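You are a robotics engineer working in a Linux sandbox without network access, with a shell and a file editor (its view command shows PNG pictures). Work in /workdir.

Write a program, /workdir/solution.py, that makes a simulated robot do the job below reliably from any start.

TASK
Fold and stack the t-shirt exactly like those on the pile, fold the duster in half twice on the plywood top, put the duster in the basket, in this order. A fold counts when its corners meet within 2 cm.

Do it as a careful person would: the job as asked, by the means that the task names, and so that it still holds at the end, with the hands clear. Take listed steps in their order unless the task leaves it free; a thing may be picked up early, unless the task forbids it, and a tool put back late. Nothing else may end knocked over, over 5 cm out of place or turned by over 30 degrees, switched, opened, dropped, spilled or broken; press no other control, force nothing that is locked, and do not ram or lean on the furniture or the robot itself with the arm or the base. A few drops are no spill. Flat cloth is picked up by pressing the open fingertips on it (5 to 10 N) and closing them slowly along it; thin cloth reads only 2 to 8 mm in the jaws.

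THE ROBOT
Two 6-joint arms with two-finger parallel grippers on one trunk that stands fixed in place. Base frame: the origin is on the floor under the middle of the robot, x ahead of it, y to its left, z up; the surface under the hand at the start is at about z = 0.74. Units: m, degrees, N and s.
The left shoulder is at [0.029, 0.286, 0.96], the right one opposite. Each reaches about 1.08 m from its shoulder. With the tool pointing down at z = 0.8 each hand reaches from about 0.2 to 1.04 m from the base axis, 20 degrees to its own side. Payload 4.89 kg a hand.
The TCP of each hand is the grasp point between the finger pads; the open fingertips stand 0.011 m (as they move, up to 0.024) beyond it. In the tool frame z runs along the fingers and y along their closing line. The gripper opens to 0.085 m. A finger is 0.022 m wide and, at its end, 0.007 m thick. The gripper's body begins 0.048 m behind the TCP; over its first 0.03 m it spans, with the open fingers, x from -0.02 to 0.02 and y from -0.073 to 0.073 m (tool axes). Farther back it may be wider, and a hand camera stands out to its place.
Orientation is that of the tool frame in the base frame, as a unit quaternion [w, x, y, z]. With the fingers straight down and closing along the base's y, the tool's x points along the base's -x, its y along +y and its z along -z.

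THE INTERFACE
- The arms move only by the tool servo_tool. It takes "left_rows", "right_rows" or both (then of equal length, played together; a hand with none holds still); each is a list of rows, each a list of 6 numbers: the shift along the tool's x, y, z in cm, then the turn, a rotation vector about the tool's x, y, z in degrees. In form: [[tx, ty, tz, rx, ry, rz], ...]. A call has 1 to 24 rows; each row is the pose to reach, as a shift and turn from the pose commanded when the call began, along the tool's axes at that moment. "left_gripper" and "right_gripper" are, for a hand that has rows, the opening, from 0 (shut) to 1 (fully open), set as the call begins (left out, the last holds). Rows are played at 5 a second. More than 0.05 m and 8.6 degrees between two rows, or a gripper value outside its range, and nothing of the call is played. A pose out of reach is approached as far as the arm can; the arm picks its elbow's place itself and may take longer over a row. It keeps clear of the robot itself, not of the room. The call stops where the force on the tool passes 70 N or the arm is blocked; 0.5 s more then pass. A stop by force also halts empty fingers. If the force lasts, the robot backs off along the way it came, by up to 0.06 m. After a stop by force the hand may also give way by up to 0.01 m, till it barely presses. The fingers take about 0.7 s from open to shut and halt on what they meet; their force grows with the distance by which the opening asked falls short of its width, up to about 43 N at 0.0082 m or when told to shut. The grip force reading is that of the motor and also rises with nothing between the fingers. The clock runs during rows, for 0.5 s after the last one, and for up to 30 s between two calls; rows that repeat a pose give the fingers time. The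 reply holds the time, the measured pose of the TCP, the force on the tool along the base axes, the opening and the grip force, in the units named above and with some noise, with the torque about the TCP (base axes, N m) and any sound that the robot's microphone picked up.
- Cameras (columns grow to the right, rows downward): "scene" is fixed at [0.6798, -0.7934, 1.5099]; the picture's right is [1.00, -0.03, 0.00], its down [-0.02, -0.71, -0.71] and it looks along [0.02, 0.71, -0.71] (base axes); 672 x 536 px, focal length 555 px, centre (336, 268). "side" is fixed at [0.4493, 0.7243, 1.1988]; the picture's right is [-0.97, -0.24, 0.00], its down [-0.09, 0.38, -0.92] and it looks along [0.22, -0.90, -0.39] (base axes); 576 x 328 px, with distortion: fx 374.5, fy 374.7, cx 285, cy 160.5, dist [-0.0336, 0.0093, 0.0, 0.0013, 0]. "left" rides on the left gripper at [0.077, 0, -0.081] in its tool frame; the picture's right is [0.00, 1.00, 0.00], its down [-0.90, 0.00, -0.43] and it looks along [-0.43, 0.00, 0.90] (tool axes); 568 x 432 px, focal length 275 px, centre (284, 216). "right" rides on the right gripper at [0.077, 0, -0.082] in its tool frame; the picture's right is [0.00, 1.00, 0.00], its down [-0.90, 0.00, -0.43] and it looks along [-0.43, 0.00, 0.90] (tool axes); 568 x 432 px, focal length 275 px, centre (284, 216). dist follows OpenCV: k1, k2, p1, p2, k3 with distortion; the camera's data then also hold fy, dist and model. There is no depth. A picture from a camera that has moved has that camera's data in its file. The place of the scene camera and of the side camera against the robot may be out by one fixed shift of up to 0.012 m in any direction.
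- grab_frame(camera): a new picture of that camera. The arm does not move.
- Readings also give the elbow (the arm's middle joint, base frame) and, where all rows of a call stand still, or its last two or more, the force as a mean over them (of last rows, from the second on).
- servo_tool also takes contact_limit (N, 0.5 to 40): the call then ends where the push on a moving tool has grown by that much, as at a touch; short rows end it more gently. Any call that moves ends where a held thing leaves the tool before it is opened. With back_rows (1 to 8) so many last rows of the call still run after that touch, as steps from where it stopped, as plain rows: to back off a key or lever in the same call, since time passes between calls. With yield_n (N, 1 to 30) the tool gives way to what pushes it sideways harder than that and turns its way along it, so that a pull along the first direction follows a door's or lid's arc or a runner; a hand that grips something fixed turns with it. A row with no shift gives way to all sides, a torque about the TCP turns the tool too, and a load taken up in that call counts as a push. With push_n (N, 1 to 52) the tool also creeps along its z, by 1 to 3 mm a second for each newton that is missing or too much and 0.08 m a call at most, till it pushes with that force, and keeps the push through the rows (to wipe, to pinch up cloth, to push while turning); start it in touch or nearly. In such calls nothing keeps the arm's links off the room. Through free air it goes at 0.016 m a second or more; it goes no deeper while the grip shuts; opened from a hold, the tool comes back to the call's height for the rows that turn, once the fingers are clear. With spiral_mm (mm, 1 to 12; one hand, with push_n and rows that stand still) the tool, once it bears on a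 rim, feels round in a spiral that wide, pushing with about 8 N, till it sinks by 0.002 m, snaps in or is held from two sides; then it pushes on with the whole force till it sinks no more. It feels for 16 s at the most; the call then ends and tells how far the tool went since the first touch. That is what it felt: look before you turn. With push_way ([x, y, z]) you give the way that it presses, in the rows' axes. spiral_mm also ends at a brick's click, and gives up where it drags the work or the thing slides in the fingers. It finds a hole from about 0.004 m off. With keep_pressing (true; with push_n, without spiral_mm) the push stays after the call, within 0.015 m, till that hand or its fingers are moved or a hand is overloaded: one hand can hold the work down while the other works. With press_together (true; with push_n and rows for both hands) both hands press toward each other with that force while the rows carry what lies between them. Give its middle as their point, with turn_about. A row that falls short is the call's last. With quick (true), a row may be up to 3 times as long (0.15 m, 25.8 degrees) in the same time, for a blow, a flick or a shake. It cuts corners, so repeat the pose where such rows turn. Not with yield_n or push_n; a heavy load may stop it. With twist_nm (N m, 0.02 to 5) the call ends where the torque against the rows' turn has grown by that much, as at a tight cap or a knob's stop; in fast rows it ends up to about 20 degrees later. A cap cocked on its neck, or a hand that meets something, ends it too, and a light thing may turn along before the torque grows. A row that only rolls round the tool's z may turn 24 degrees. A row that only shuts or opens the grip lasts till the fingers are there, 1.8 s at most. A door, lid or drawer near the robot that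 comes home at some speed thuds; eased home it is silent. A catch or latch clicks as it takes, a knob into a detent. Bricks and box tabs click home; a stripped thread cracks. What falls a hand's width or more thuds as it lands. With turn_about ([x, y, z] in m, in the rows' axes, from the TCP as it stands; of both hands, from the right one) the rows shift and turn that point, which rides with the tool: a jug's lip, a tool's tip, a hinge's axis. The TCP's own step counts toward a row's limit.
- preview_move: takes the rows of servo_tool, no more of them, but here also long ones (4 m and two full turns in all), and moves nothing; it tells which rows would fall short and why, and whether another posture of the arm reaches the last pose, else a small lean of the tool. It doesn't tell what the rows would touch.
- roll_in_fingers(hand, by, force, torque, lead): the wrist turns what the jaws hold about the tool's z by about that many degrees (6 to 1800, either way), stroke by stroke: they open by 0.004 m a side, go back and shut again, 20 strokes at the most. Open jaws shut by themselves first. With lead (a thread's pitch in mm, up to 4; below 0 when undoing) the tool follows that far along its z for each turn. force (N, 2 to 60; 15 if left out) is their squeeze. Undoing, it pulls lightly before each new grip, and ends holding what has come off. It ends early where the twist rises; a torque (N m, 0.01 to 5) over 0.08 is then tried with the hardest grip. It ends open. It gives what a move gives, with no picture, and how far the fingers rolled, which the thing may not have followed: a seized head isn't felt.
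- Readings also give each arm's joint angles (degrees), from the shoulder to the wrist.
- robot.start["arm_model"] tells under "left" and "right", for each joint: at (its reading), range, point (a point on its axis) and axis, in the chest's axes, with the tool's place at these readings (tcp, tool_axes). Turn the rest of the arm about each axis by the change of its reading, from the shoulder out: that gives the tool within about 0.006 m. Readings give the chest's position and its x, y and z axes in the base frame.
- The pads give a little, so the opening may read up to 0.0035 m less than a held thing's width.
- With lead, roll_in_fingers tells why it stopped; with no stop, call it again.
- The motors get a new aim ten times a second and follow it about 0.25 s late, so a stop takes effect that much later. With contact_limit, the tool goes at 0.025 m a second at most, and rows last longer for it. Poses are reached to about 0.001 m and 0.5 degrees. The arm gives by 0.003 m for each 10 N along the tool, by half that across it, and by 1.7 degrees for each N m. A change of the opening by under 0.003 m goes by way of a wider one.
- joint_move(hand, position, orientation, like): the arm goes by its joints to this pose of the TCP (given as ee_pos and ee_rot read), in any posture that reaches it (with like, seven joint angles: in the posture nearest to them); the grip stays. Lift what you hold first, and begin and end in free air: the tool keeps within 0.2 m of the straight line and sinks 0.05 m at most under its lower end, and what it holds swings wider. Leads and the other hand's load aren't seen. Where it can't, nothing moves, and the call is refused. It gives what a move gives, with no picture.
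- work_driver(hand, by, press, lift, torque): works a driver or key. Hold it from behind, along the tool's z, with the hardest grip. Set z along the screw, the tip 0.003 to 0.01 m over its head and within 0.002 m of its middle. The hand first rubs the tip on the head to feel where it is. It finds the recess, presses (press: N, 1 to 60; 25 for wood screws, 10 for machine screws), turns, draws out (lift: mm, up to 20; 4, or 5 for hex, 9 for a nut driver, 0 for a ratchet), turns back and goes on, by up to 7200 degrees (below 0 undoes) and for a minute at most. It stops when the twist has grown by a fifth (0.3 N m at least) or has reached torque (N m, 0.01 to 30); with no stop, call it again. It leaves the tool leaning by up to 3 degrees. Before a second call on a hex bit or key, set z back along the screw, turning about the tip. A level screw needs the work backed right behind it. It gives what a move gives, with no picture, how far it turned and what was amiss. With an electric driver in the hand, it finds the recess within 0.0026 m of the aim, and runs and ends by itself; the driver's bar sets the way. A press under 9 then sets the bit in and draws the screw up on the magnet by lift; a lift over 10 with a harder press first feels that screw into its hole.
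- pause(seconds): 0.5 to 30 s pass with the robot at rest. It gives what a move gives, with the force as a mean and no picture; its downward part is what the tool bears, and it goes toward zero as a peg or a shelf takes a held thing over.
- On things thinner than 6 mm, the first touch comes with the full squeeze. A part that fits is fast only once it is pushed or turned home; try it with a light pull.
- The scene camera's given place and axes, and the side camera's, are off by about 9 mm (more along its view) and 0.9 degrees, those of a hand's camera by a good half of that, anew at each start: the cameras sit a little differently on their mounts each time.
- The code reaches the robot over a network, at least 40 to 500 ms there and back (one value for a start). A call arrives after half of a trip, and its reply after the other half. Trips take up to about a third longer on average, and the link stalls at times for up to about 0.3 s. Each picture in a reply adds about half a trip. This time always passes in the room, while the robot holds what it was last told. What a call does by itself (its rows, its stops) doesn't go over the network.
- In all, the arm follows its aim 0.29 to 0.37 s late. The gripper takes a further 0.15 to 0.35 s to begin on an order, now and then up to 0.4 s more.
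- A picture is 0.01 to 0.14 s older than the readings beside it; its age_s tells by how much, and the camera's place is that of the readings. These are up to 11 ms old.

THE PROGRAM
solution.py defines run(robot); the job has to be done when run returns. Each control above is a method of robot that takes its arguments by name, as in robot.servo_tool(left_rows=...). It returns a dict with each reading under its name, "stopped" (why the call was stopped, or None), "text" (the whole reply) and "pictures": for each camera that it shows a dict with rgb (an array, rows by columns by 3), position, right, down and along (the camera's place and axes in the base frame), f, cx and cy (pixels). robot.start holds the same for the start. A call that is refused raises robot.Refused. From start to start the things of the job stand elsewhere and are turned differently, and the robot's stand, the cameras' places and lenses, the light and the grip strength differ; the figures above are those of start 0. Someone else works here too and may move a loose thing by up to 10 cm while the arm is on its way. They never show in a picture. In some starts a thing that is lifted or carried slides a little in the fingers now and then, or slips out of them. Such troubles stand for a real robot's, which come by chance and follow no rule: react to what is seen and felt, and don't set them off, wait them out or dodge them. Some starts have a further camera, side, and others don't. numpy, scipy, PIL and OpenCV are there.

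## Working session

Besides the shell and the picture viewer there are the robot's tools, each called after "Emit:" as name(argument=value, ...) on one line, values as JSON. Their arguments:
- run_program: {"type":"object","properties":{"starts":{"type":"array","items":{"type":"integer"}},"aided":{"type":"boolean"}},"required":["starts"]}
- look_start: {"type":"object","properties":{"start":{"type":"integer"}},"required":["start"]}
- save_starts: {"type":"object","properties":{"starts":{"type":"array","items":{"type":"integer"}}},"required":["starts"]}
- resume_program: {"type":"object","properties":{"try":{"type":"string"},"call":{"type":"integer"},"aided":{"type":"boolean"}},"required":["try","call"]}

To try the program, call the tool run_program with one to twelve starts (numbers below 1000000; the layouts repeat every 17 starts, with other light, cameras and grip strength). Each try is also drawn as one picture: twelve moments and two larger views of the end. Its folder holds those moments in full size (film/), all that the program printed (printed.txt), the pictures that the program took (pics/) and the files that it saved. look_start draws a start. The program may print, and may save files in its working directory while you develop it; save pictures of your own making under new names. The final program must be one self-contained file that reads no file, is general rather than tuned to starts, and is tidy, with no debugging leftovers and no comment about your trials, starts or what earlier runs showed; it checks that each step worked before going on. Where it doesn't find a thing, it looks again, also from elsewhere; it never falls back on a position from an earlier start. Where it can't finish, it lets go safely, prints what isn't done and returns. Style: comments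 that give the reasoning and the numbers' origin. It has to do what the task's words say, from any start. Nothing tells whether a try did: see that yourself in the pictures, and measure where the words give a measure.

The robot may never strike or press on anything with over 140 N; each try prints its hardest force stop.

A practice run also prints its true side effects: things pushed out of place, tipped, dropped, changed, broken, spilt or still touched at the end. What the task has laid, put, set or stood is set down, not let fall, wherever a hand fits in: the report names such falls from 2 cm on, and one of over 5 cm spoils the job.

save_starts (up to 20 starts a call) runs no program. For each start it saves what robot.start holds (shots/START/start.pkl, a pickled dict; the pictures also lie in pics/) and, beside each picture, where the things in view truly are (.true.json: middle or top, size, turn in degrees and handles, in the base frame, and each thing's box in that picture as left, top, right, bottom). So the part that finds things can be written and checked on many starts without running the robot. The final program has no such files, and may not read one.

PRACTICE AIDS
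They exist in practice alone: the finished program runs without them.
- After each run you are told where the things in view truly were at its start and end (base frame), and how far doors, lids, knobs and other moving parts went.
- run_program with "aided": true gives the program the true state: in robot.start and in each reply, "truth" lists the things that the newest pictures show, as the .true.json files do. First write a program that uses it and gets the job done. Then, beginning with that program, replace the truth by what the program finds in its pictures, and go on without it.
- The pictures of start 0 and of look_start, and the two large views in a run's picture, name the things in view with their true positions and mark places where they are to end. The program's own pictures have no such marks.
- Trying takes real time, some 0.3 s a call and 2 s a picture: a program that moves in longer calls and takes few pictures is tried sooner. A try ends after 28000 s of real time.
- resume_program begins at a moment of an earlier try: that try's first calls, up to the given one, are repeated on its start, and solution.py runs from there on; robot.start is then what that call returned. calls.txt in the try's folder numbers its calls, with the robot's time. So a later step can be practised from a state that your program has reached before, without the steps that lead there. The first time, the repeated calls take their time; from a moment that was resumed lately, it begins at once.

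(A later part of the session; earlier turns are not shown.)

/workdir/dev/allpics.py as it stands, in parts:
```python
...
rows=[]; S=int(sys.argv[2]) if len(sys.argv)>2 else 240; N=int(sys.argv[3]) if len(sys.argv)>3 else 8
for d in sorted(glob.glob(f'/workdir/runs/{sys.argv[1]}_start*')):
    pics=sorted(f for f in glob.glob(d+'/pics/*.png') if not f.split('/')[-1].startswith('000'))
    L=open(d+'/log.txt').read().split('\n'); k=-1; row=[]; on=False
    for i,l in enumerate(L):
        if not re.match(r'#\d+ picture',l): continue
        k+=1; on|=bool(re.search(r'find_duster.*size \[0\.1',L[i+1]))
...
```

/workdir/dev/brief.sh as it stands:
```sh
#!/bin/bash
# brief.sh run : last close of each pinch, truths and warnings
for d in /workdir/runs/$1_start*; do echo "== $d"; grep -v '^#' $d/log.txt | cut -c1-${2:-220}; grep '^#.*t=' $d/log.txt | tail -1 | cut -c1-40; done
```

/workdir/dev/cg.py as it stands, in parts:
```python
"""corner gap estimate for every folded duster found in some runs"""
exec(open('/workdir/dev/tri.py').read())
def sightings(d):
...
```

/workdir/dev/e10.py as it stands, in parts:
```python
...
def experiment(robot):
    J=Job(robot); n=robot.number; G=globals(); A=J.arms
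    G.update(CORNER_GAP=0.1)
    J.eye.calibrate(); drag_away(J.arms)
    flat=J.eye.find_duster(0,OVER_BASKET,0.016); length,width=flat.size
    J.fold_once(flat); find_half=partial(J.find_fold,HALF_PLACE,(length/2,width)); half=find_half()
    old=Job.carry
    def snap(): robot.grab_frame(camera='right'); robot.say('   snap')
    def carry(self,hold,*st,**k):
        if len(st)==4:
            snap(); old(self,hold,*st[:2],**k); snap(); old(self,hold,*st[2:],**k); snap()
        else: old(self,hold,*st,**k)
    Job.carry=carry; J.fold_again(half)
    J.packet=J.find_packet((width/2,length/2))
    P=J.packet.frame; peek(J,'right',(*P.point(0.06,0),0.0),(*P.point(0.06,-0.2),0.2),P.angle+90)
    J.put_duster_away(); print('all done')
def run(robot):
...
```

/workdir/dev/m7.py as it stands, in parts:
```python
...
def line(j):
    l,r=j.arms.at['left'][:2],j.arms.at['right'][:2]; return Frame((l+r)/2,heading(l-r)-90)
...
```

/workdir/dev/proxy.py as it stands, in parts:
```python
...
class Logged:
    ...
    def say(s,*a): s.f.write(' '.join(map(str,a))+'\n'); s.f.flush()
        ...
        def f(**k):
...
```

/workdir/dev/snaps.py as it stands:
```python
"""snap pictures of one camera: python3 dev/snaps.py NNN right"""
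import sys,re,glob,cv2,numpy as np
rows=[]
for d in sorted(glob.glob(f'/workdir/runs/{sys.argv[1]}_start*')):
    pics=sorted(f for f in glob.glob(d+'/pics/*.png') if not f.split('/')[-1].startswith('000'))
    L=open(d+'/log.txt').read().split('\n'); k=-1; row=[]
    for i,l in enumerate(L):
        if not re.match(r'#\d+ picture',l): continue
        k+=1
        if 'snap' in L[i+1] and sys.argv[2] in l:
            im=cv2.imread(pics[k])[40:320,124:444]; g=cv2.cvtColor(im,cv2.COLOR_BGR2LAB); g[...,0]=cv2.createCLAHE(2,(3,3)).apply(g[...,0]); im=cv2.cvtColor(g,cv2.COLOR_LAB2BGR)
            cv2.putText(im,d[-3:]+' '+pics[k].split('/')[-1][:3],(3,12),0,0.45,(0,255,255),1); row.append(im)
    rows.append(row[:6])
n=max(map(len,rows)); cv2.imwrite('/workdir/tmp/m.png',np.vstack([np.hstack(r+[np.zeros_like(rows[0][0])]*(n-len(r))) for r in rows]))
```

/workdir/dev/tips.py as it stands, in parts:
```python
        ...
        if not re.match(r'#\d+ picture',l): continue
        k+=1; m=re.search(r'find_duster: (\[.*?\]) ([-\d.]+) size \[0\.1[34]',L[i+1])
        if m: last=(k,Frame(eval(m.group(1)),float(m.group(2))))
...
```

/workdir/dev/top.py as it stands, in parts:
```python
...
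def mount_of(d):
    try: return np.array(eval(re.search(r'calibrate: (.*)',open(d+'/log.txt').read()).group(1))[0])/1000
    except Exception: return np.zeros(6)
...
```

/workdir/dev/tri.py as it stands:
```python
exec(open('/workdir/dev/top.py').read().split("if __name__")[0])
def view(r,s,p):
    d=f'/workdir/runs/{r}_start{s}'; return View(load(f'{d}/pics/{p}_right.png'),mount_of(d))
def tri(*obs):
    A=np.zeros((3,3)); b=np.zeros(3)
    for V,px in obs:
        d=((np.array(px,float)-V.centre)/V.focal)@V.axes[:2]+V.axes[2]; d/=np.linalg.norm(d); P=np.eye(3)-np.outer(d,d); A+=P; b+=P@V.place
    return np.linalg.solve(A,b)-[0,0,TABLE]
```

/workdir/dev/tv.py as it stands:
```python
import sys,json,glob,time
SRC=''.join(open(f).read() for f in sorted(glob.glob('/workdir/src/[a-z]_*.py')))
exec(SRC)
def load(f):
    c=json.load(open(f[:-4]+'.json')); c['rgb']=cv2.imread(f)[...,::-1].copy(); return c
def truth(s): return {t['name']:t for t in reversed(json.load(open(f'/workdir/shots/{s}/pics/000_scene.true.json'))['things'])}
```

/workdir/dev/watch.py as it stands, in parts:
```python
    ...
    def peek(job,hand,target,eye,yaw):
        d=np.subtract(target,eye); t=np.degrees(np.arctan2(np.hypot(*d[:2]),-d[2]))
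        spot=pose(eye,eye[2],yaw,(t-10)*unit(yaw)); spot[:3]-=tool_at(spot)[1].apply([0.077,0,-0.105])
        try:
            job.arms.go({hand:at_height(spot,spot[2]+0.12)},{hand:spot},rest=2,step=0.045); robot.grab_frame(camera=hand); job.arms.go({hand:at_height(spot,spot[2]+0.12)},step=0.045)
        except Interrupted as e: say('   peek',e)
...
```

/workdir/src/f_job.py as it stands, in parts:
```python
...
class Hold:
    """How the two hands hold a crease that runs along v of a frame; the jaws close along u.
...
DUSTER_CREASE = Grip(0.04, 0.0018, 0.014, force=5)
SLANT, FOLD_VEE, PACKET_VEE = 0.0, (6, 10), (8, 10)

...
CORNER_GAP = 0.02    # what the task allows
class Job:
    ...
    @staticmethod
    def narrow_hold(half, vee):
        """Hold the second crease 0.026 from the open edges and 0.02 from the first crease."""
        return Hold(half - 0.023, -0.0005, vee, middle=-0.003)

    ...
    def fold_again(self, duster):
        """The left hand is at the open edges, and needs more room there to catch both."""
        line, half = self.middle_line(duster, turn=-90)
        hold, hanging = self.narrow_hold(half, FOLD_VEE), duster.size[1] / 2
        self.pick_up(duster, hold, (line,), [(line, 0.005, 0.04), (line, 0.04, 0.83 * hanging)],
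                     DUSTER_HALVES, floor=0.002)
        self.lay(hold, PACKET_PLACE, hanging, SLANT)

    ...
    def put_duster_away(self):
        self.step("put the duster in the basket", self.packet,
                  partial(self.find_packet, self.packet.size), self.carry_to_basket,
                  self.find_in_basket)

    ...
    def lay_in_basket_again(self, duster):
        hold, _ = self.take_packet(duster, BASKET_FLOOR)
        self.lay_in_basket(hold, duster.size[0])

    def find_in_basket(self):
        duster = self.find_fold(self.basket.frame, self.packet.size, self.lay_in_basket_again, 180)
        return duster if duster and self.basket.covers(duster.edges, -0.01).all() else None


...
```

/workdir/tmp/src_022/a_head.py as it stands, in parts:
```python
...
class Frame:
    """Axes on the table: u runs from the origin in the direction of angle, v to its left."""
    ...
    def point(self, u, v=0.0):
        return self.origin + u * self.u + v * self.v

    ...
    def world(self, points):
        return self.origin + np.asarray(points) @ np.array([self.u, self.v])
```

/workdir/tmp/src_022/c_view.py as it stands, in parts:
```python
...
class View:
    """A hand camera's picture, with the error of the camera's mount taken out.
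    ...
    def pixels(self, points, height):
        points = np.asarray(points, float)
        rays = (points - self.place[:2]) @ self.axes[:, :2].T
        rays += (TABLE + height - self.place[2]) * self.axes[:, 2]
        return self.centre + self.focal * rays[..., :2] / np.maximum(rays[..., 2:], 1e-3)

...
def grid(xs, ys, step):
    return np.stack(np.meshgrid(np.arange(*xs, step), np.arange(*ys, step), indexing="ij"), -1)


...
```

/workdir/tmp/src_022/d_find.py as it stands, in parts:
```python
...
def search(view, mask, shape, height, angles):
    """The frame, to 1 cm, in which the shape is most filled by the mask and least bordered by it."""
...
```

View /workdir/tmp/m2.png

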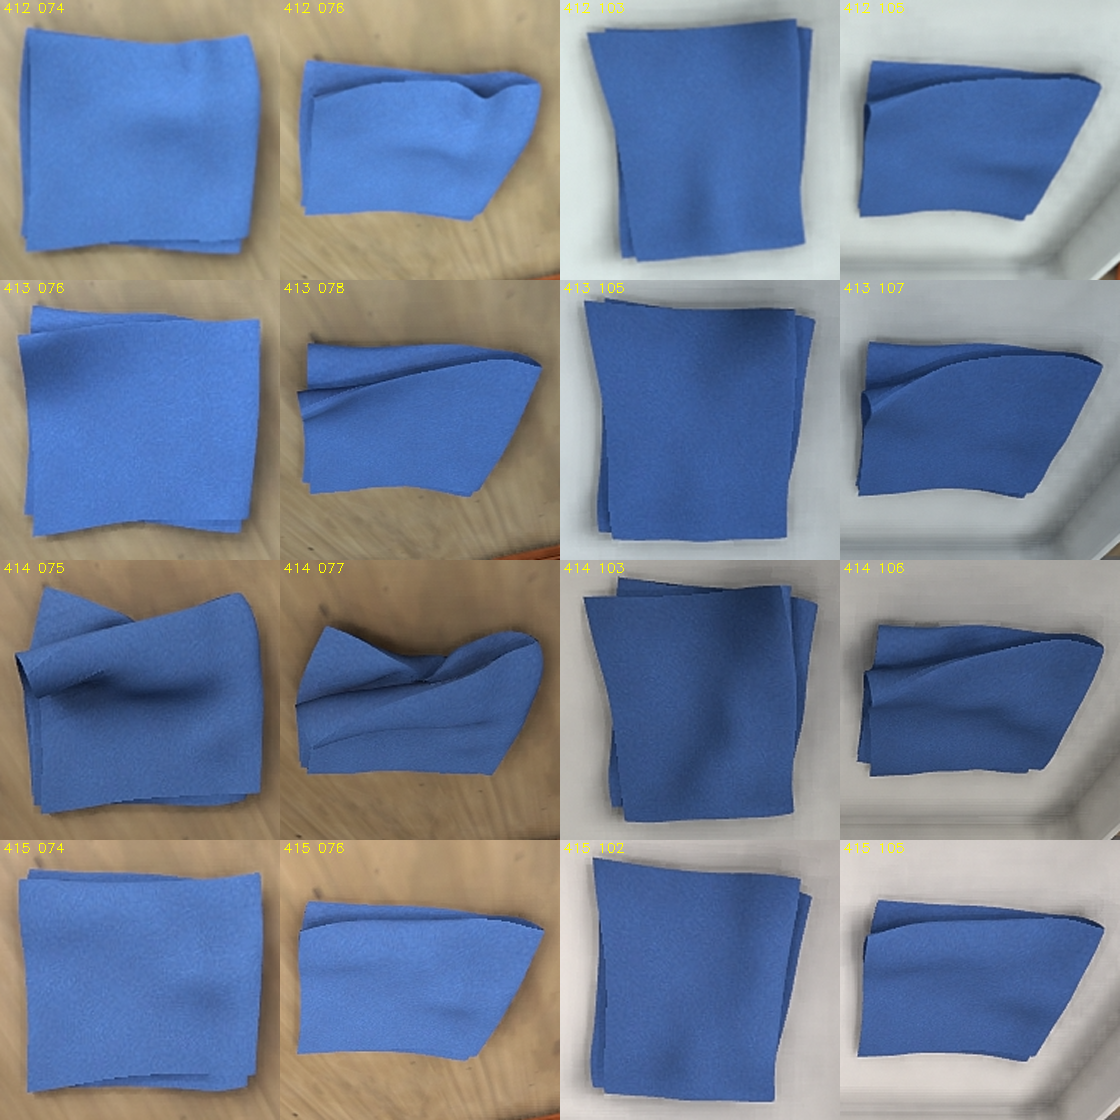

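View /workdir/tmp/m.png

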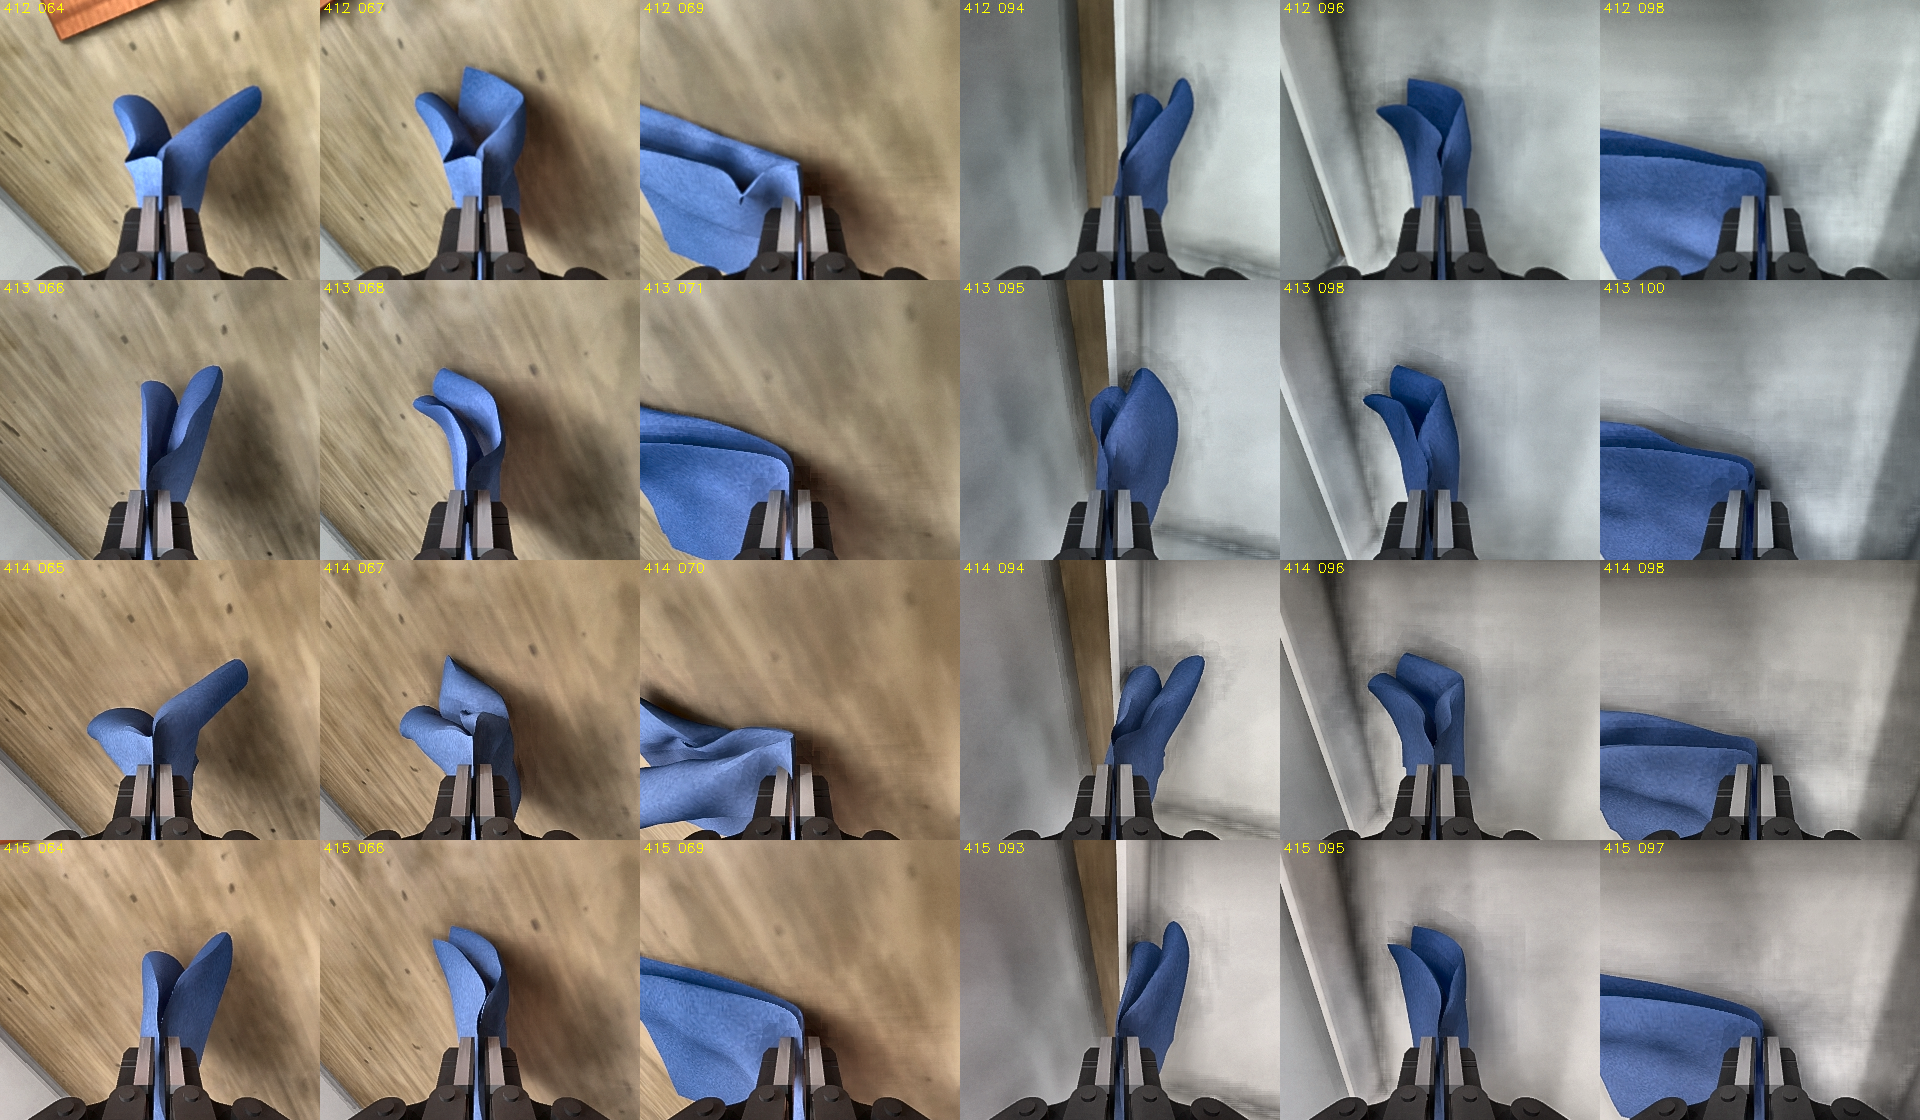

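```bash
cd /workdir
python3 - <<'E'
s=open('src/f_job.py').read()
s=s.replace("SLANT, FOLD_VEE, PACKET_VEE = 0.0, (6, 10), (8, 10)","SLANT, FOLD_VEE, PACKET_VEE, INSET = 0.0, (6, 8), (8, 10), 0.008")
s=s.replace('''    def narrow_hold(half, vee):
        """Hold the second crease 0.026 from the open edges and 0.02 from the first crease."""
        return Hold(half - 0.023, -0.0005, vee, middle=-0.003)''','''    def narrow_hold(half, vee, inset=0.02):
        """Hold the second crease 0.026 from the open edges and that far from the first crease."""
        return Hold(half - (inset + 0.026) / 2, -0.0005, vee, middle=(inset - 0.026) / 2)''')
s=s.replace("self.narrow_hold(half, FOLD_VEE)","self.narrow_hold(half, FOLD_VEE, INSET)")
open('src/f_job.py','w').write(s)
s=open('dev/e10.py').read()
s=s.replace("    G.update(CORNER_GAP=0.1)","    G.update(CORNER_GAP=0.1,INSET=(0.004,0.011)[n%2],SLANT=0.1); robot.say('vary',INSET)")
s=s.replace("""        if len(st)==4:
            snap(); old(self,hold,*st[:2],**k); snap(); old(self,hold,*st[2:],**k); snap()
        else: old(self,hold,*st,**k)""","""        if len(st)==4: snap()
        old(self,hold,*st,**k)""")
s=s.replace("""    J.put_duster_away(); print('all done')""","""    G['SLANT']=0.2; J.put_duster_away(); D=J.find_in_basket()
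    for sl in (0.3,0.1):
        G['SLANT']=sl; J.lay_in_basket_again(D); D=J.find_in_basket()
        P=J.basket.frame; peek(J,'right',(*P.point(0.07,0),0.0),(*P.point(0.07,-0.2),0.22),P.angle+90)
    print('all done')""")
open('dev/e10.py','w').write(s)
E
dev/build.sh dev/proxy.py dev/peek.py dev/watch.py dev/e10.py && for n in 8 9 2 3; do echo == $n; python3 dev/m8.py $n 2>&1 | tail -30; done; grep -B1 '!!' tmp/mock_start8/log.txt | cut -c1-220
```

```text
built
== 8
      1 arms: 0.024 w1-upper [-7,
      1 arms: 0.024 w1-upper [60,
all done
time 214 calls 84
== 9
      1 arms: 0.024 w1-upper [60,
      1 arms: 0.025 w1-upper [-7,
all done
time 216 calls 84
== 2
      1 arms: 0.022 w1-upper [60,
      1 arms: 0.023 w1-upper [-7,
all done
time 214 calls 84
== 3
      1 arms: 0.024 w1-upper [-7,
      1 arms: 0.024 w1-upper [60,
all done
time 216 calls 84
#36 [2s t=73.0] let_go/let_go/go | l [0.441, -0.325, 0.897] F[0, 0, 0] o0.028 | r [0.652, -0.447, 0.897] F[0, 0, 0] o0.028
      !! arms: 0.024 w1-upper [60.0, 64.0, 0.0, 27.0, 82.0, 113.0, 32.0] [-26.0, 18.0, 0.0, 111.0, 131.0, 65.0, 4.0]
#37 [2s t=77.5] <genexpr>/picture_from/go | l [0.42, 0.33, 1.096] F[0, 0, 0] o0.085 | r [0.627, -0.247, 0.949] F[0, 0, 0] o0.085
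      !! arms: 0.024 w1-upper [-7.0, -20.0, 0.0, 113.0, 93.0, 90.0, -7.0] [7.0, 21.0, 0.0, 93.0, 108.0, 98.0, -52.0]
```

Emit:
run_program(starts=[416,417,418,419])

```text
start 416: the program ran to its end; ended at 266 s after 116 calls; force stops 0; side effects: none; picture: runs/026_start416/film.png
truly, at the start (base frame, m): orange t-shirt middle [0.595, -0.445, 0.742]; duster middle [0.852, 0.065, 0.745]; plywood top top [0.63, -0.675, 0.74], turned -90.0 degrees; wash basket top [0.853, 0.064, 0.744], turned -86.0 degrees; folded orange t-shirt middle [0.434, 0.091, 0.769], turned -89.0 degrees; folded orange t-shirt middle [0.451, 0.096, 0.749], turned -91.0 degrees
truly, at the end (base frame, m): orange t-shirt middle [0.544, -0.806, 0.746]; duster middle [0.842, 0.066, 0.749]; plywood top top [0.63, -0.675, 0.74], turned -90.0 degrees; wash basket top [0.86, 0.064, 0.744], turned -87.0 degrees; light switch rocker middle [1.034, 0.0, 1.193], turned to 7.0 degrees (shut -7.0, open 7.0); basket middle [0.86, 0.064, 0.767], turned -87.0 degrees; folded orange t-shirt middle [0.434, 0.091, 0.769], turned -89.0 degrees; folded orange t-shirt middle [0.451, 0.096, 0.749], turned -91.0 degrees
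truly, parts that move: green flat box left side turns from 90 (shut) to 0 (open) degrees: 0 at the start, 0 to 0 on the way, 0 at the end; green flat box left back ear turns from 90 (shut) to 0 (open) degrees: 0 at the start, 0 to 0 on the way, 0 at the end; green flat box left front ear turns from 90 (shut) to 0 (open) degrees: -0 at the start, -0 to -0 on the way, -0 at the end; green flat box left lid wing turns from 90 (shut) to 0 (open) degrees: 0 at the start, 0 to 0 on the way, 0 at the end; green flat box back wall turns from 90 (shut) to 0 (open) degrees: -0 at the start, -0 to -0 on the way, -0 at the end; green flat box front wall turns from 90 (shut) to 0 (open) degrees: -0 at the start, -0 to -0 on the way, -0 at the end; green flat box lid turns from 90 (shut) to 0 (open) degrees: 0 at the start, 0 to 0 on the way, 0 at the end; green flat box wall top turns from 90 (shut) to 0 (open) degrees: -0 at the start, -0 to -0 on the way, -0 at the end
all done

start 417: the program ran to its end; ended at 273 s after 113 calls; force stops 0; side effects: none; picture: runs/026_start417/film.png
truly, at the start (base frame, m): orange t-shirt middle [0.595, -0.475, 0.742]; duster middle [0.803, 0.104, 0.745]; plywood top top [0.63, -0.675, 0.74], turned -90.0 degrees; wash basket top [0.804, 0.103, 0.744], turned -91.0 degrees; basket middle [0.804, 0.103, 0.767], turned -91.0 degrees; folded orange t-shirt middle [0.434, 0.091, 0.769], turned -89.0 degrees; folded orange t-shirt middle [0.451, 0.096, 0.749], turned -91.0 degrees
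truly, at the end (base frame, m): orange t-shirt middle [0.546, -0.802, 0.746]; duster middle [0.801, 0.092, 0.749]; plywood top top [0.63, -0.675, 0.74], turned -90.0 degrees; wash basket top [0.815, 0.106, 0.744], turned -90.0 degrees; light switch rocker middle [1.034, 0.0, 1.193], turned to 7.0 degrees (shut -7.0, open 7.0); basket middle [0.815, 0.106, 0.767], turned -90.0 degrees; folded orange t-shirt middle [0.434, 0.091, 0.769], turned -89.0 degrees; folded orange t-shirt middle [0.451, 0.096, 0.749], turned -91.0 degrees
truly, parts that move: green flat box left side turns from 90 (shut) to 0 (open) degrees: 0 at the start, 0 to 0 on the way, 0 at the end; green flat box left back ear turns from 90 (shut) to 0 (open) degrees: 0 at the start, 0 to 0 on the way, 0 at the end; green flat box left front ear turns from 90 (shut) to 0 (open) degrees: -0 at the start, -0 to -0 on the way, -0 at the end; green flat box left lid wing turns from 90 (shut) to 0 (open) degrees: 0 at the start, 0 to 0 on the way, 0 at the end; green flat box back wall turns from 90 (shut) to 0 (open) degrees: -0 at the start, -0 to -0 on the way, -0 at the end; green flat box front wall turns from 90 (shut) to 0 (open) degrees: -0 at the start, -0 to -0 on the way, -0 at the end; green flat box lid turns from 90 (shut) to 0 (open) degrees: 0 at the start, 0 to 0 on the way, 0 at the end; green flat box wall top turns from 90 (shut) to 0 (open) degrees: -0 at the start, -0 to -0 on the way, -0 at the end
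all done

start 418: the program ran to its end; ended at 289 s after 117 calls; force stops 0; side effects: none; picture: runs/026_start418/film.png
truly, at the start (base frame, m): orange t-shirt middle [0.596, -0.445, 0.742]; duster middle [0.827, 0.072, 0.745]; plywood top top [0.63, -0.675, 0.74], turned -90.0 degrees; wash basket top [0.828, 0.07, 0.744], turned -84.0 degrees; folded orange t-shirt middle [0.434, 0.091, 0.769], turned -89.0 degrees; folded orange t-shirt middle [0.451, 0.096, 0.749], turned -91.0 degrees
truly, at the end (base frame, m): orange t-shirt middle [0.544, -0.809, 0.745]; duster middle [0.82, 0.071, 0.749]; plywood top top [0.63, -0.675, 0.74], turned -90.0 degrees; wash basket top [0.836, 0.072, 0.744], turned -83.0 degrees; light switch rocker middle [1.034, 0.0, 1.193], turned to 7.0 degrees (shut -7.0, open 7.0); basket middle [0.836, 0.072, 0.767], turned -83.0 degrees; folded orange t-shirt middle [0.434, 0.091, 0.769], turned -89.0 degrees; folded orange t-shirt middle [0.451, 0.096, 0.749], turned -91.0 degrees
truly, parts that move: light switch rocker turns from -7 (shut) to 7 (open) degrees: 7 at the start, 7 to 7 on the way, 7 at the end
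all done

start 419: the program ran to its end; ended at 260 s after 115 calls; force stops 0; side effects: none; picture: runs/026_start419/film.png
truly, at the start (base frame, m): orange t-shirt middle [0.593, -0.475, 0.742]; duster middle [0.807, 0.066, 0.745]; plywood top top [0.63, -0.675, 0.74], turned -90.0 degrees; wash basket top [0.808, 0.065, 0.744], turned -91.0 degrees; folded orange t-shirt middle [0.434, 0.091, 0.769], turned -89.0 degrees; folded orange t-shirt middle [0.451, 0.096, 0.749], turned -91.0 degrees; basket middle [0.808, 0.065, 0.767], turned -91.0 degrees
truly, at the end (base frame, m): orange t-shirt middle [0.54, -0.835, 0.745]; duster middle [0.804, 0.065, 0.748]; wash basket top [0.819, 0.063, 0.744], turned -92.0 degrees; light switch rocker middle [1.034, 0.0, 1.193], turned to 7.0 degrees (shut -7.0, open 7.0); basket middle [0.819, 0.063, 0.767], turned -92.0 degrees; folded orange t-shirt middle [0.434, 0.091, 0.769], turned -89.0 degrees; folded orange t-shirt middle [0.451, 0.096, 0.749], turned -91.0 degrees
truly, parts that move: light switch rocker turns from -7 (shut) to 7 (open) degrees: 7 at the start, 7 to 7 on the way, 7 at the end
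all done
```

```bash
cd /workdir && dev/brief.sh 026 170 | grep -v -E 'snap|has_'; python3 dev/cg.py 026; python3 dev/tips.py 026; sed -i 's/row\[:6\]/row[:9]/' dev/pk.py; python3 dev/pk.py 026 220; cp tmp/m.png tmp/m2.png; python3 dev/snaps.py 026 right
```

```text
== /workdir/runs/026_start416
vary 0.004
   calibrate: ([-0.1, -4.0, 1.8, -1.1, 6.1, -1.7], 0.165)
   pinch: [0.0855, 0.004]
   find_duster: [0.854, 0.063] 2.4 size [0.247, 0.283] worst [0.003, 0.007, 0.008] gap 0.008
   pinch: [0.0023, 0.0022]
   find_duster: [0.586, -0.32] 59.8 size [0.124, 0.283] worst [0.002, 0.005, 0.006] gap 0.002
   pinch: [0.0067, 0.0039]
   find_duster: [0.579, -0.296] -32.3 size [0.141, 0.124] worst [0.001, 0.004, 0.007] gap 0.011
   find: [0.852, 0.067] 2.2 size [0.29, 0.33] worst [0.006, 0.02, 0.039]
   pinch: [0.006, 0.0047]
   find_duster: [0.842, 0.069] 4.0 size [0.141, 0.124] worst [0.002, 0.005, 0.007] gap 0.009
   find_duster: [0.842, 0.069] 3.5 size [0.141, 0.124] worst [0.002, 0.005, 0.007] gap 0.009
   pinch: [0.0056, 0.0044]
   find_duster: [0.841, 0.067] 2.5 size [0.141, 0.124] worst [0.002, 0.003, 0.007] gap 0.006
   pinch: [0.0056, 0.0045]
   find_duster: [0.838, 0.067] 3.1 size [0.141, 0.124] worst [0.003, 0.006, 0.008] gap 0.012
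   PRINT all done
#116 [986s t=265.8] experiment/peek/go |
== /workdir/runs/026_start417
vary 0.011
   calibrate: ([2.1, -3.6, 8.3, 14.1, -3.5, 5.3], 0.159)
   pinch: [0.0851, 0.0037]
   find_duster: [0.806, 0.101] -1.6 size [0.248, 0.282] worst [0.002, 0.007, 0.008] gap 0.007
   pinch: [0.0031, 0.0024]
   find_duster: [0.587, -0.32] 60.1 size [0.124, 0.282] worst [0.002, 0.006, 0.007] gap 0.002
   pinch: [0.0057, 0.0044]
   find_duster: [0.582, -0.296] -29.5 size [0.141, 0.124] worst [0.002, 0.005, 0.007] gap 0.008
   find: [0.805, 0.098] -0.4 size [0.29, 0.33] worst [0.003, 0.008, 0.039]
   pinch: [0.0057, 0.0042]
   find_duster: [0.796, 0.097] 0.3 size [0.141, 0.124] worst [0.001, 0.003, 0.005] gap 0.009
   find_duster: [0.795, 0.097] 0.1 size [0.141, 0.124] worst [0.001, 0.004, 0.005] gap 0.009
   pinch: [0.0056, 0.0042]
   find_duster: [0.795, 0.101] 1.3 size [0.141, 0.124] worst [0.002, 0.004, 0.005] gap 0.009
   pinch: [0.0026, 0.0044]
   find_duster: [0.798, 0.091] -5.3 size [0.141, 0.124] worst [0.002, 0.004, 0.007] gap 0.012
   PRINT all done
#113 [1007s t=272.6] experiment/peek/go 
== /workdir/runs/026_start418
vary 0.004
   calibrate: ([2.7, -4.0, -0.1, 5.8, 2.2, 0.2], 0.142)
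   pinch: [0.085, 0.004]
   find_duster: [0.831, 0.071] 4.9 size [0.249, 0.283] worst [0.003, 0.008, 0.009] gap 0.010
   pinch: [0.0026, 0.0027]
   find_duster: [0.587, -0.321] 59.8 size [0.125, 0.283] worst [0.002, 0.005, 0.007] gap 0.001
   pinch: [0.0079, 0.0052]
   find_duster: [0.579, -0.297] -32.5 size [0.142, 0.125] worst [0.002, 0.004, 0.006] gap 0.010
   find: [0.829, 0.072] 5.6 size [0.29, 0.33] worst [0.005, 0.018, 0.04]
   pinch: [0.0062, 0.0044]
   find_duster: [0.818, 0.071] 5.0 size [0.142, 0.125] worst [0.001, 0.003, 0.006] gap 0.009
   find_duster: [0.817, 0.072] 5.1 size [0.142, 0.125] worst [0.002, 0.003, 0.006] gap 0.009
   pinch: [0.0043, 0.0042]
   find_duster: [0.821, 0.068] 1.8 size [0.142, 0.125] worst [0.002, 0.004, 0.005] gap 0.005
   pinch: [0.0055, 0.0043]
   find_duster: [0.818, 0.072] 6.6 size [0.142, 0.125] worst [0.002, 0.005, 0.007] gap 0.010
   PRINT all done
#117 [1016s t=288.6] experiment/peek/go 
== /workdir/runs/026_start419
vary 0.011
   calibrate: ([0.7, -0.5, 9.7, -4.1, 12.9, -0.3], 0.153)
   pinch: [0.0854, 0.0031]
   find_duster: [0.811, 0.063] -2.6 size [0.249, 0.283] worst [0.003, 0.007, 0.009] gap 0.007
   pinch: [0.0023, 0.0027]
   find_duster: [0.584, -0.321] 59.9 size [0.124, 0.283] worst [0.002, 0.006, 0.007] gap 0.001
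   pinch: [0.0072, 0.0049]
   find_duster: [0.578, -0.297] -32.7 size [0.141, 0.124] worst [0.001, 0.003, 0.005] gap 0.008
   find: [0.81, 0.068] -1.0 size [0.29, 0.33] worst [0.007, 0.018, 0.039]
   pinch: [0.0065, 0.0045]
   find_duster: [0.8, 0.069] 0.5 size [0.141, 0.124] worst [0.002, 0.004, 0.006] gap 0.008
   find_duster: [0.801, 0.069] 0.8 size [0.141, 0.124] worst [0.002, 0.004, 0.005] gap 0.010
   pinch: [0.012, 0.0039]
   find_duster: [0.802, 0.071] -1.0 size [0.141, 0.124] worst [0.003, 0.005, 0.007] gap 0.010
   pinch: [0.0073, 0.0041]
   find_duster: [0.801, 0.064] -3.6 size [0.141, 0.124] worst [0.002, 0.005, 0.007] gap 0.010
   PRINT all done
#115 [845s t=260.1] experiment/peek/go |
026_start416 052S u[-13, -8] v-0 g2 | 071P u[-1, -14] v13 g11 | 097P u[8, 3] v7 g9 | 103P u[8, 4] v7 g10 | 121P u[5, -1] v5 g6 | 142P u[-5, -5] v14 g12
026_start417 053S u[-14, -9] v3 g1 | 073P u[6, 6] v7 g8 | 098P u[9, 6] v5 g9 | 104P u[9, 6] v5 g9 | 120P u[8, 6] v5 g8 | 140P u[5, -6] v13 g12
026_start418 052S u[-14, -10] v2 g0 | 072P u[-1, -11] v11 g9 | 097P u[4, -3] v9 g8 | 103P u[3, -3] v10 g9 | 121P u[4, -8] v4 g5 | 144P u[3, -3] v11 g10
026_start419 053S u[-14, -11] v1 g1 | 072P u[4, -5] v10 g9 | 097P u[6, 4] v8 g9 | 103P u[10, 5] v8 g11 | 120P u[8, 6] v9 g10 | 141P u[2, -4] v12 g11
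416 071 table  (65,-69,0) (72,-52,19) (70,69,5)
416 097 basket (63,-68,5) (69,-62,?) (71,62,9)
416 121 basket (67,-63,7) (71,-55,?) (71,48,21) (71,65,9)
416 142 basket (67,-68,5) (74,-58,?) (77,48,7) (67,69,8)
417 073 table  (57,-70,2) (66,-57,23) (70,63,5)
417 098 basket (62,-66,5) (69,-62,?) (69,63,9)
417 120 basket (63,-66,5) (70,-62,?) (70,-62,?) (70,62,9)
417 140 basket (64,-68,7) (74,-56,?) (70,67,8)
418 072 table  (65,-69,2) (71,-53,20) (73,56,6) (68,69,7)
418 097 basket (67,-66,6) (73,-56,?) (69,67,10)
418 121 basket (64,-62,11) (71,-49,24) (71,-49,23) (76,52,6) (71,65,8)
418 144 basket (67,-65,12) (70,-49,26) (75,51,9) (70,68,9)
419 072 table  (65,-68,2) (73,-58,?) (70,67,5)
419 097 basket (65,-67,6) (71,-62,?) (71,50,19) (71,64,8)
419 120 basket (62,-67,6) (70,-61,?) (75,48,8) (70,64,9)
419 141 basket (66,-67,7) (74,-58,?) (75,51,8) (68,68,11) (68,69,9)
```

View /workdir/tmp/m2.png

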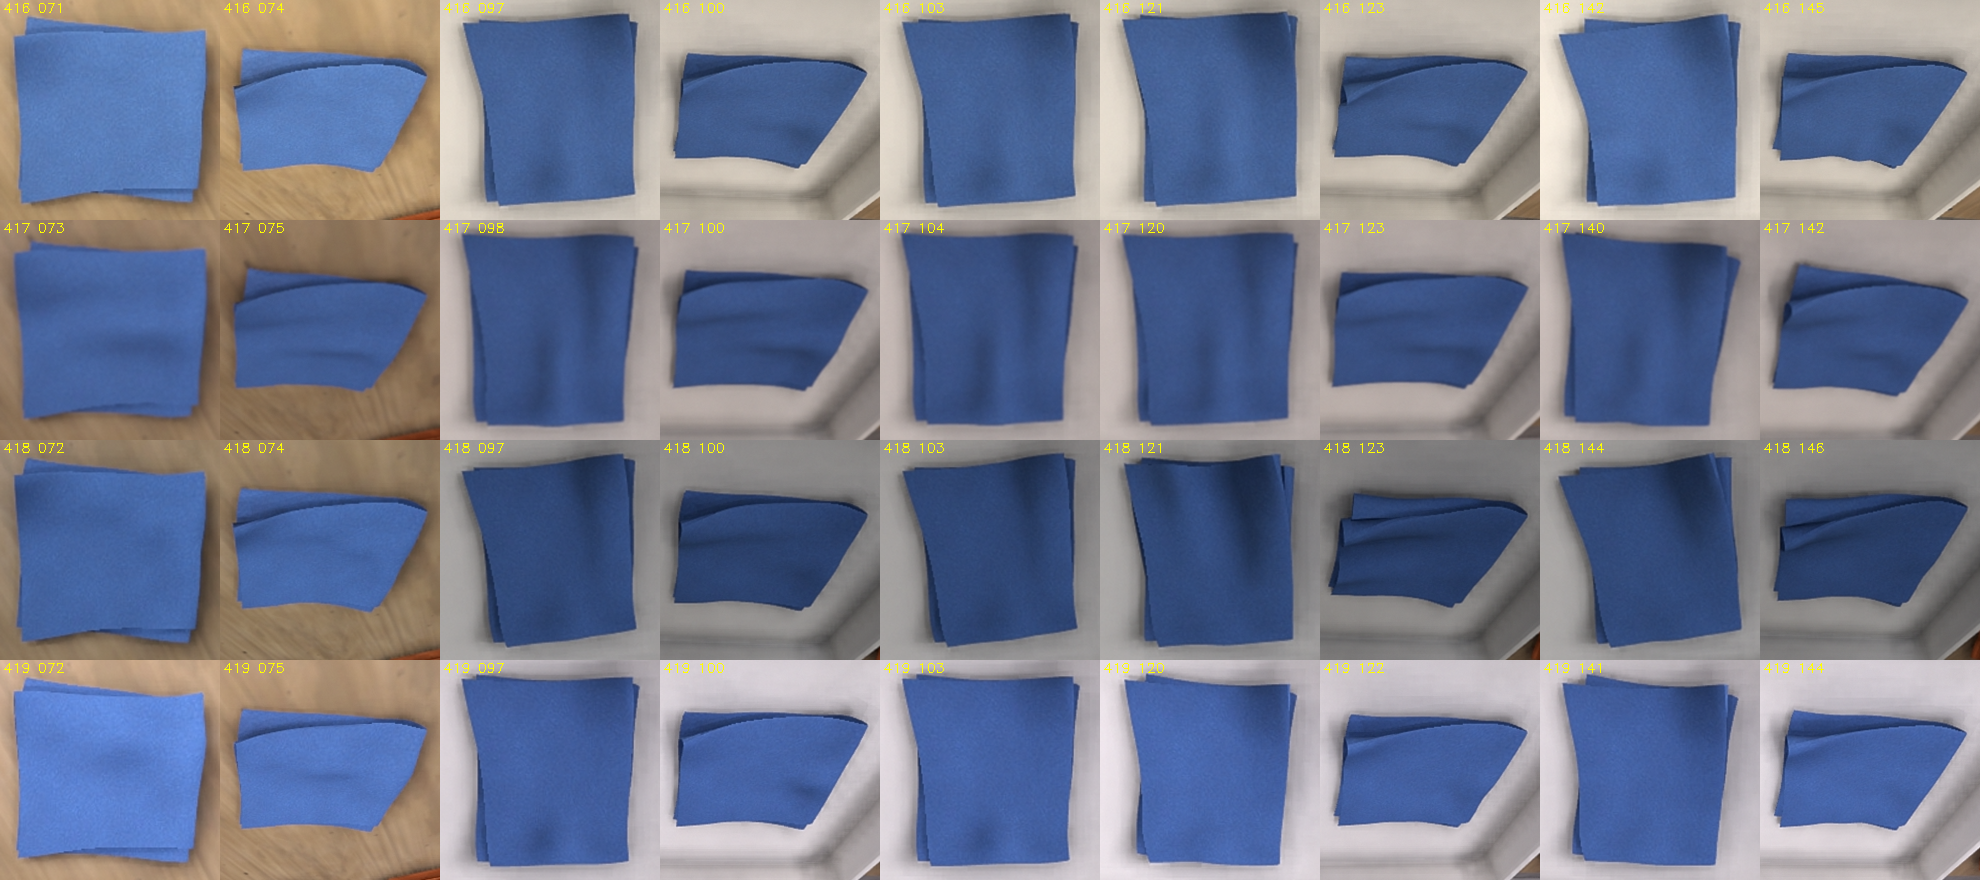

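```bash
cd /workdir
cat dev/top.py; cat dev/tri.py; cat > dev/corner.py <<'E'
"""rectified zoom of the packets: python3 dev/corner.py NNN"""
exec(open('/workdir/dev/tri.py').read())
rows=[]
for d in sorted(glob.glob(f'/workdir/runs/{sys.argv[1]}_start*')):
    pics=sorted(f for f in glob.glob(d+'/pics/*.png') if not f.split('/')[-1].startswith('000')); L=open(d+'/log.txt').read().split('\n'); k=-1; row=[]; last=None
    for i,l in enumerate(L):
        if not re.match(r'#\d+ picture',l): continue
        k+=1; m=re.search(r'find_duster: (\[.*?\]) ([-\d.]+) size \[0\.1[34]',L[i+1])
        if m: last=(k,Frame(eval(m.group(1)),float(m.group(2))))
        elif last and 'peek' in L[i-1] and last[0]==k-1:
            F=last[1]; ims=[]
            for j in (k-1,k):
                V=View(load(pics[j]),mount_of(d)); P=F.world(grid((0.03,0.095),(0.015,0.09),0.0003)[::-1,::-1])
                px=V.pixels(P,0.008 if F.origin[0]>.7 else 0.005).astype('f4'); im=cv2.remap(cv2.imread(pics[j]),px[...,0],px[...,1],cv2.INTER_CUBIC)
                b=im[...,0].astype('f4'); msk=b-im[...,2]>40; lo,hi=np.percentile(b[msk],[1,99]) if msk.any() else (0,255)
                g=np.clip((b-lo)/(hi-lo+1)*200+30,0,255).astype('u1'); im=np.where(msk[...,None],g[...,None],im).astype('u1').copy()
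                for t in range(0,250,33): cv2.line(im,(t,0),(t,5),(0,0,255)); cv2.line(im,(0,t),(5,t),(0,0,255))
                cv2.putText(im,d[-3:]+' '+pics[j].split('/')[-1][:3],(8,20),0,0.45,(0,0,255),1); ims.append(im)
            row+=ims
    rows.append(row[:8])
n=max(map(len,rows)); cv2.imwrite('/workdir/tmp/m.png',np.vstack([np.hstack(r+[np.zeros_like(rows[0][0])]*(n-len(r))) for r in rows]))
E
python3 dev/corner.py 026
```

```text
"""top-down view of the pile: python3 dev/top.py run:start:pic ..."""
exec(open('/workdir/dev/tv.py').read())
import re
def mount_of(d):
    try: return np.array(eval(re.search(r'calibrate: (.*)',open(d+'/log.txt').read()).group(1))[0])/1000
    except Exception: return np.zeros(6)
def top(f,frame,shape,h,ur,vr,step=0.001):
    d=f.split('/pics')[0]; V=View(load(f),mount_of(d)); G=grid(ur,vr,step)[::-1,::-1]
    im=sample(V.picture['rgb'].astype('f4'),V.pixels(frame.world(G),h)).astype('u1')[...,::-1].copy()
    px=np.c_[(vr[1]-shape[:,1])/step,(ur[1]-shape[:,0])/step]-1; cv2.polylines(im,[np.round(px*16).astype('i4')],True,(0,255,0),1,cv2.LINE_AA,4)
    cv2.putText(im,d[-7:]+f[-14:-10],(5,15),0,0.5,(0,255,255),1); return im
if __name__=='__main__':
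    out=[]
    for a in sys.argv[1:]:
        r,s,p=a.split(':'); out.append(top(f'/workdir/runs/{r}_start{s}/pics/{p}_right.png',Frame((0.25,0.09),0.8),FOLDED_SHIRT,0.055,(-0.04,0.42),(-0.21,0.21)))
    while len(out)%4: out.append(0*out[0])
    cv2.imwrite('/workdir/tmp/m.png',np.vstack([np.hstack(out[i:i+4]) for i in range(0,len(out),4)]))
exec(open('/workdir/dev/top.py').read().split("if __name__")[0])
def view(r,s,p):
    d=f'/workdir/runs/{r}_start{s}'; return View(load(f'{d}/pics/{p}_right.png'),mount_of(d))
def tri(*obs):
    A=np.zeros((3,3)); b=np.zeros(3)
    for V,px in obs:
        d=((np.array(px,float)-V.centre)/V.focal)@V.axes[:2]+V.axes[2]; d/=np.linalg.norm(d); P=np.eye(3)-np.outer(d,d); A+=P; b+=P@V.place
    return np.linalg.solve(A,b)-[0,0,TABLE]
```

View /workdir/tmp/m.png

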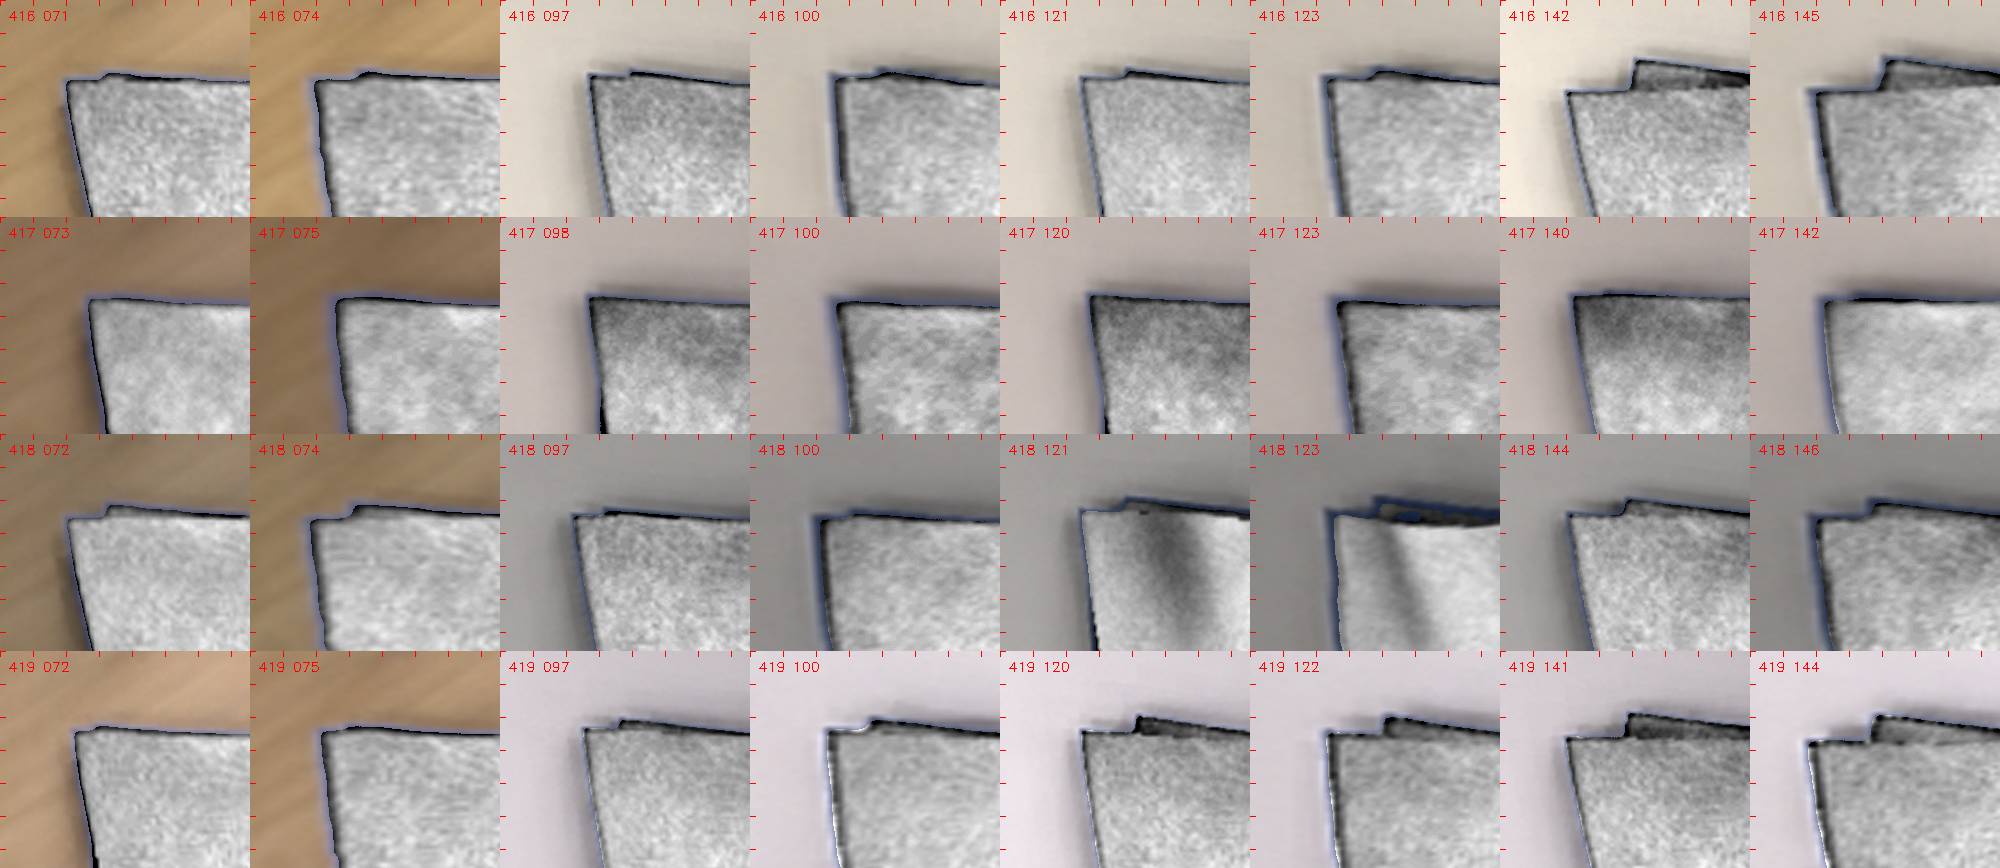

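```bash
cd /workdir && python3 - <<'E'
import sys,re,glob,cv2,numpy as np
rows=[]
for d in sorted(glob.glob(f'/workdir/runs/024_start*'))[1:]:
    pics=sorted(f for f in glob.glob(d+'/pics/*.png') if not f.split('/')[-1].startswith('000'))
    L=open(d+'/log.txt').read().split('\n'); k=-1; row=[]
    for i,l in enumerate(L):
        if not re.match(r'#\d+ picture',l): continue
        k+=1
        if 'snap' in L[i+1] and 'left' in l:
            im=cv2.imread(pics[k]); j=len(row); x0=[194,194,224,284,330][j]; im=cv2.resize(im[110:290,x0:x0+180],None,fx=2.6,fy=2.6,interpolation=cv2.INTER_CUBIC); g=cv2.cvtColor(im,cv2.COLOR_BGR2LAB); g[...,0]=cv2.createCLAHE(2,(3,3)).apply(g[...,0]); im=cv2.cvtColor(g,cv2.COLOR_LAB2BGR)
            cv2.putText(im,d[-3:]+' '+pics[k].split('/')[-1][:3],(3,12),0,0.45,(0,255,255),1); row.append(im)
    rows.append(row[:4])
cv2.imwrite('/workdir/tmp/m.png',np.vstack([np.hstack(r) for r in rows]))
E
```

```text
(no output)
```

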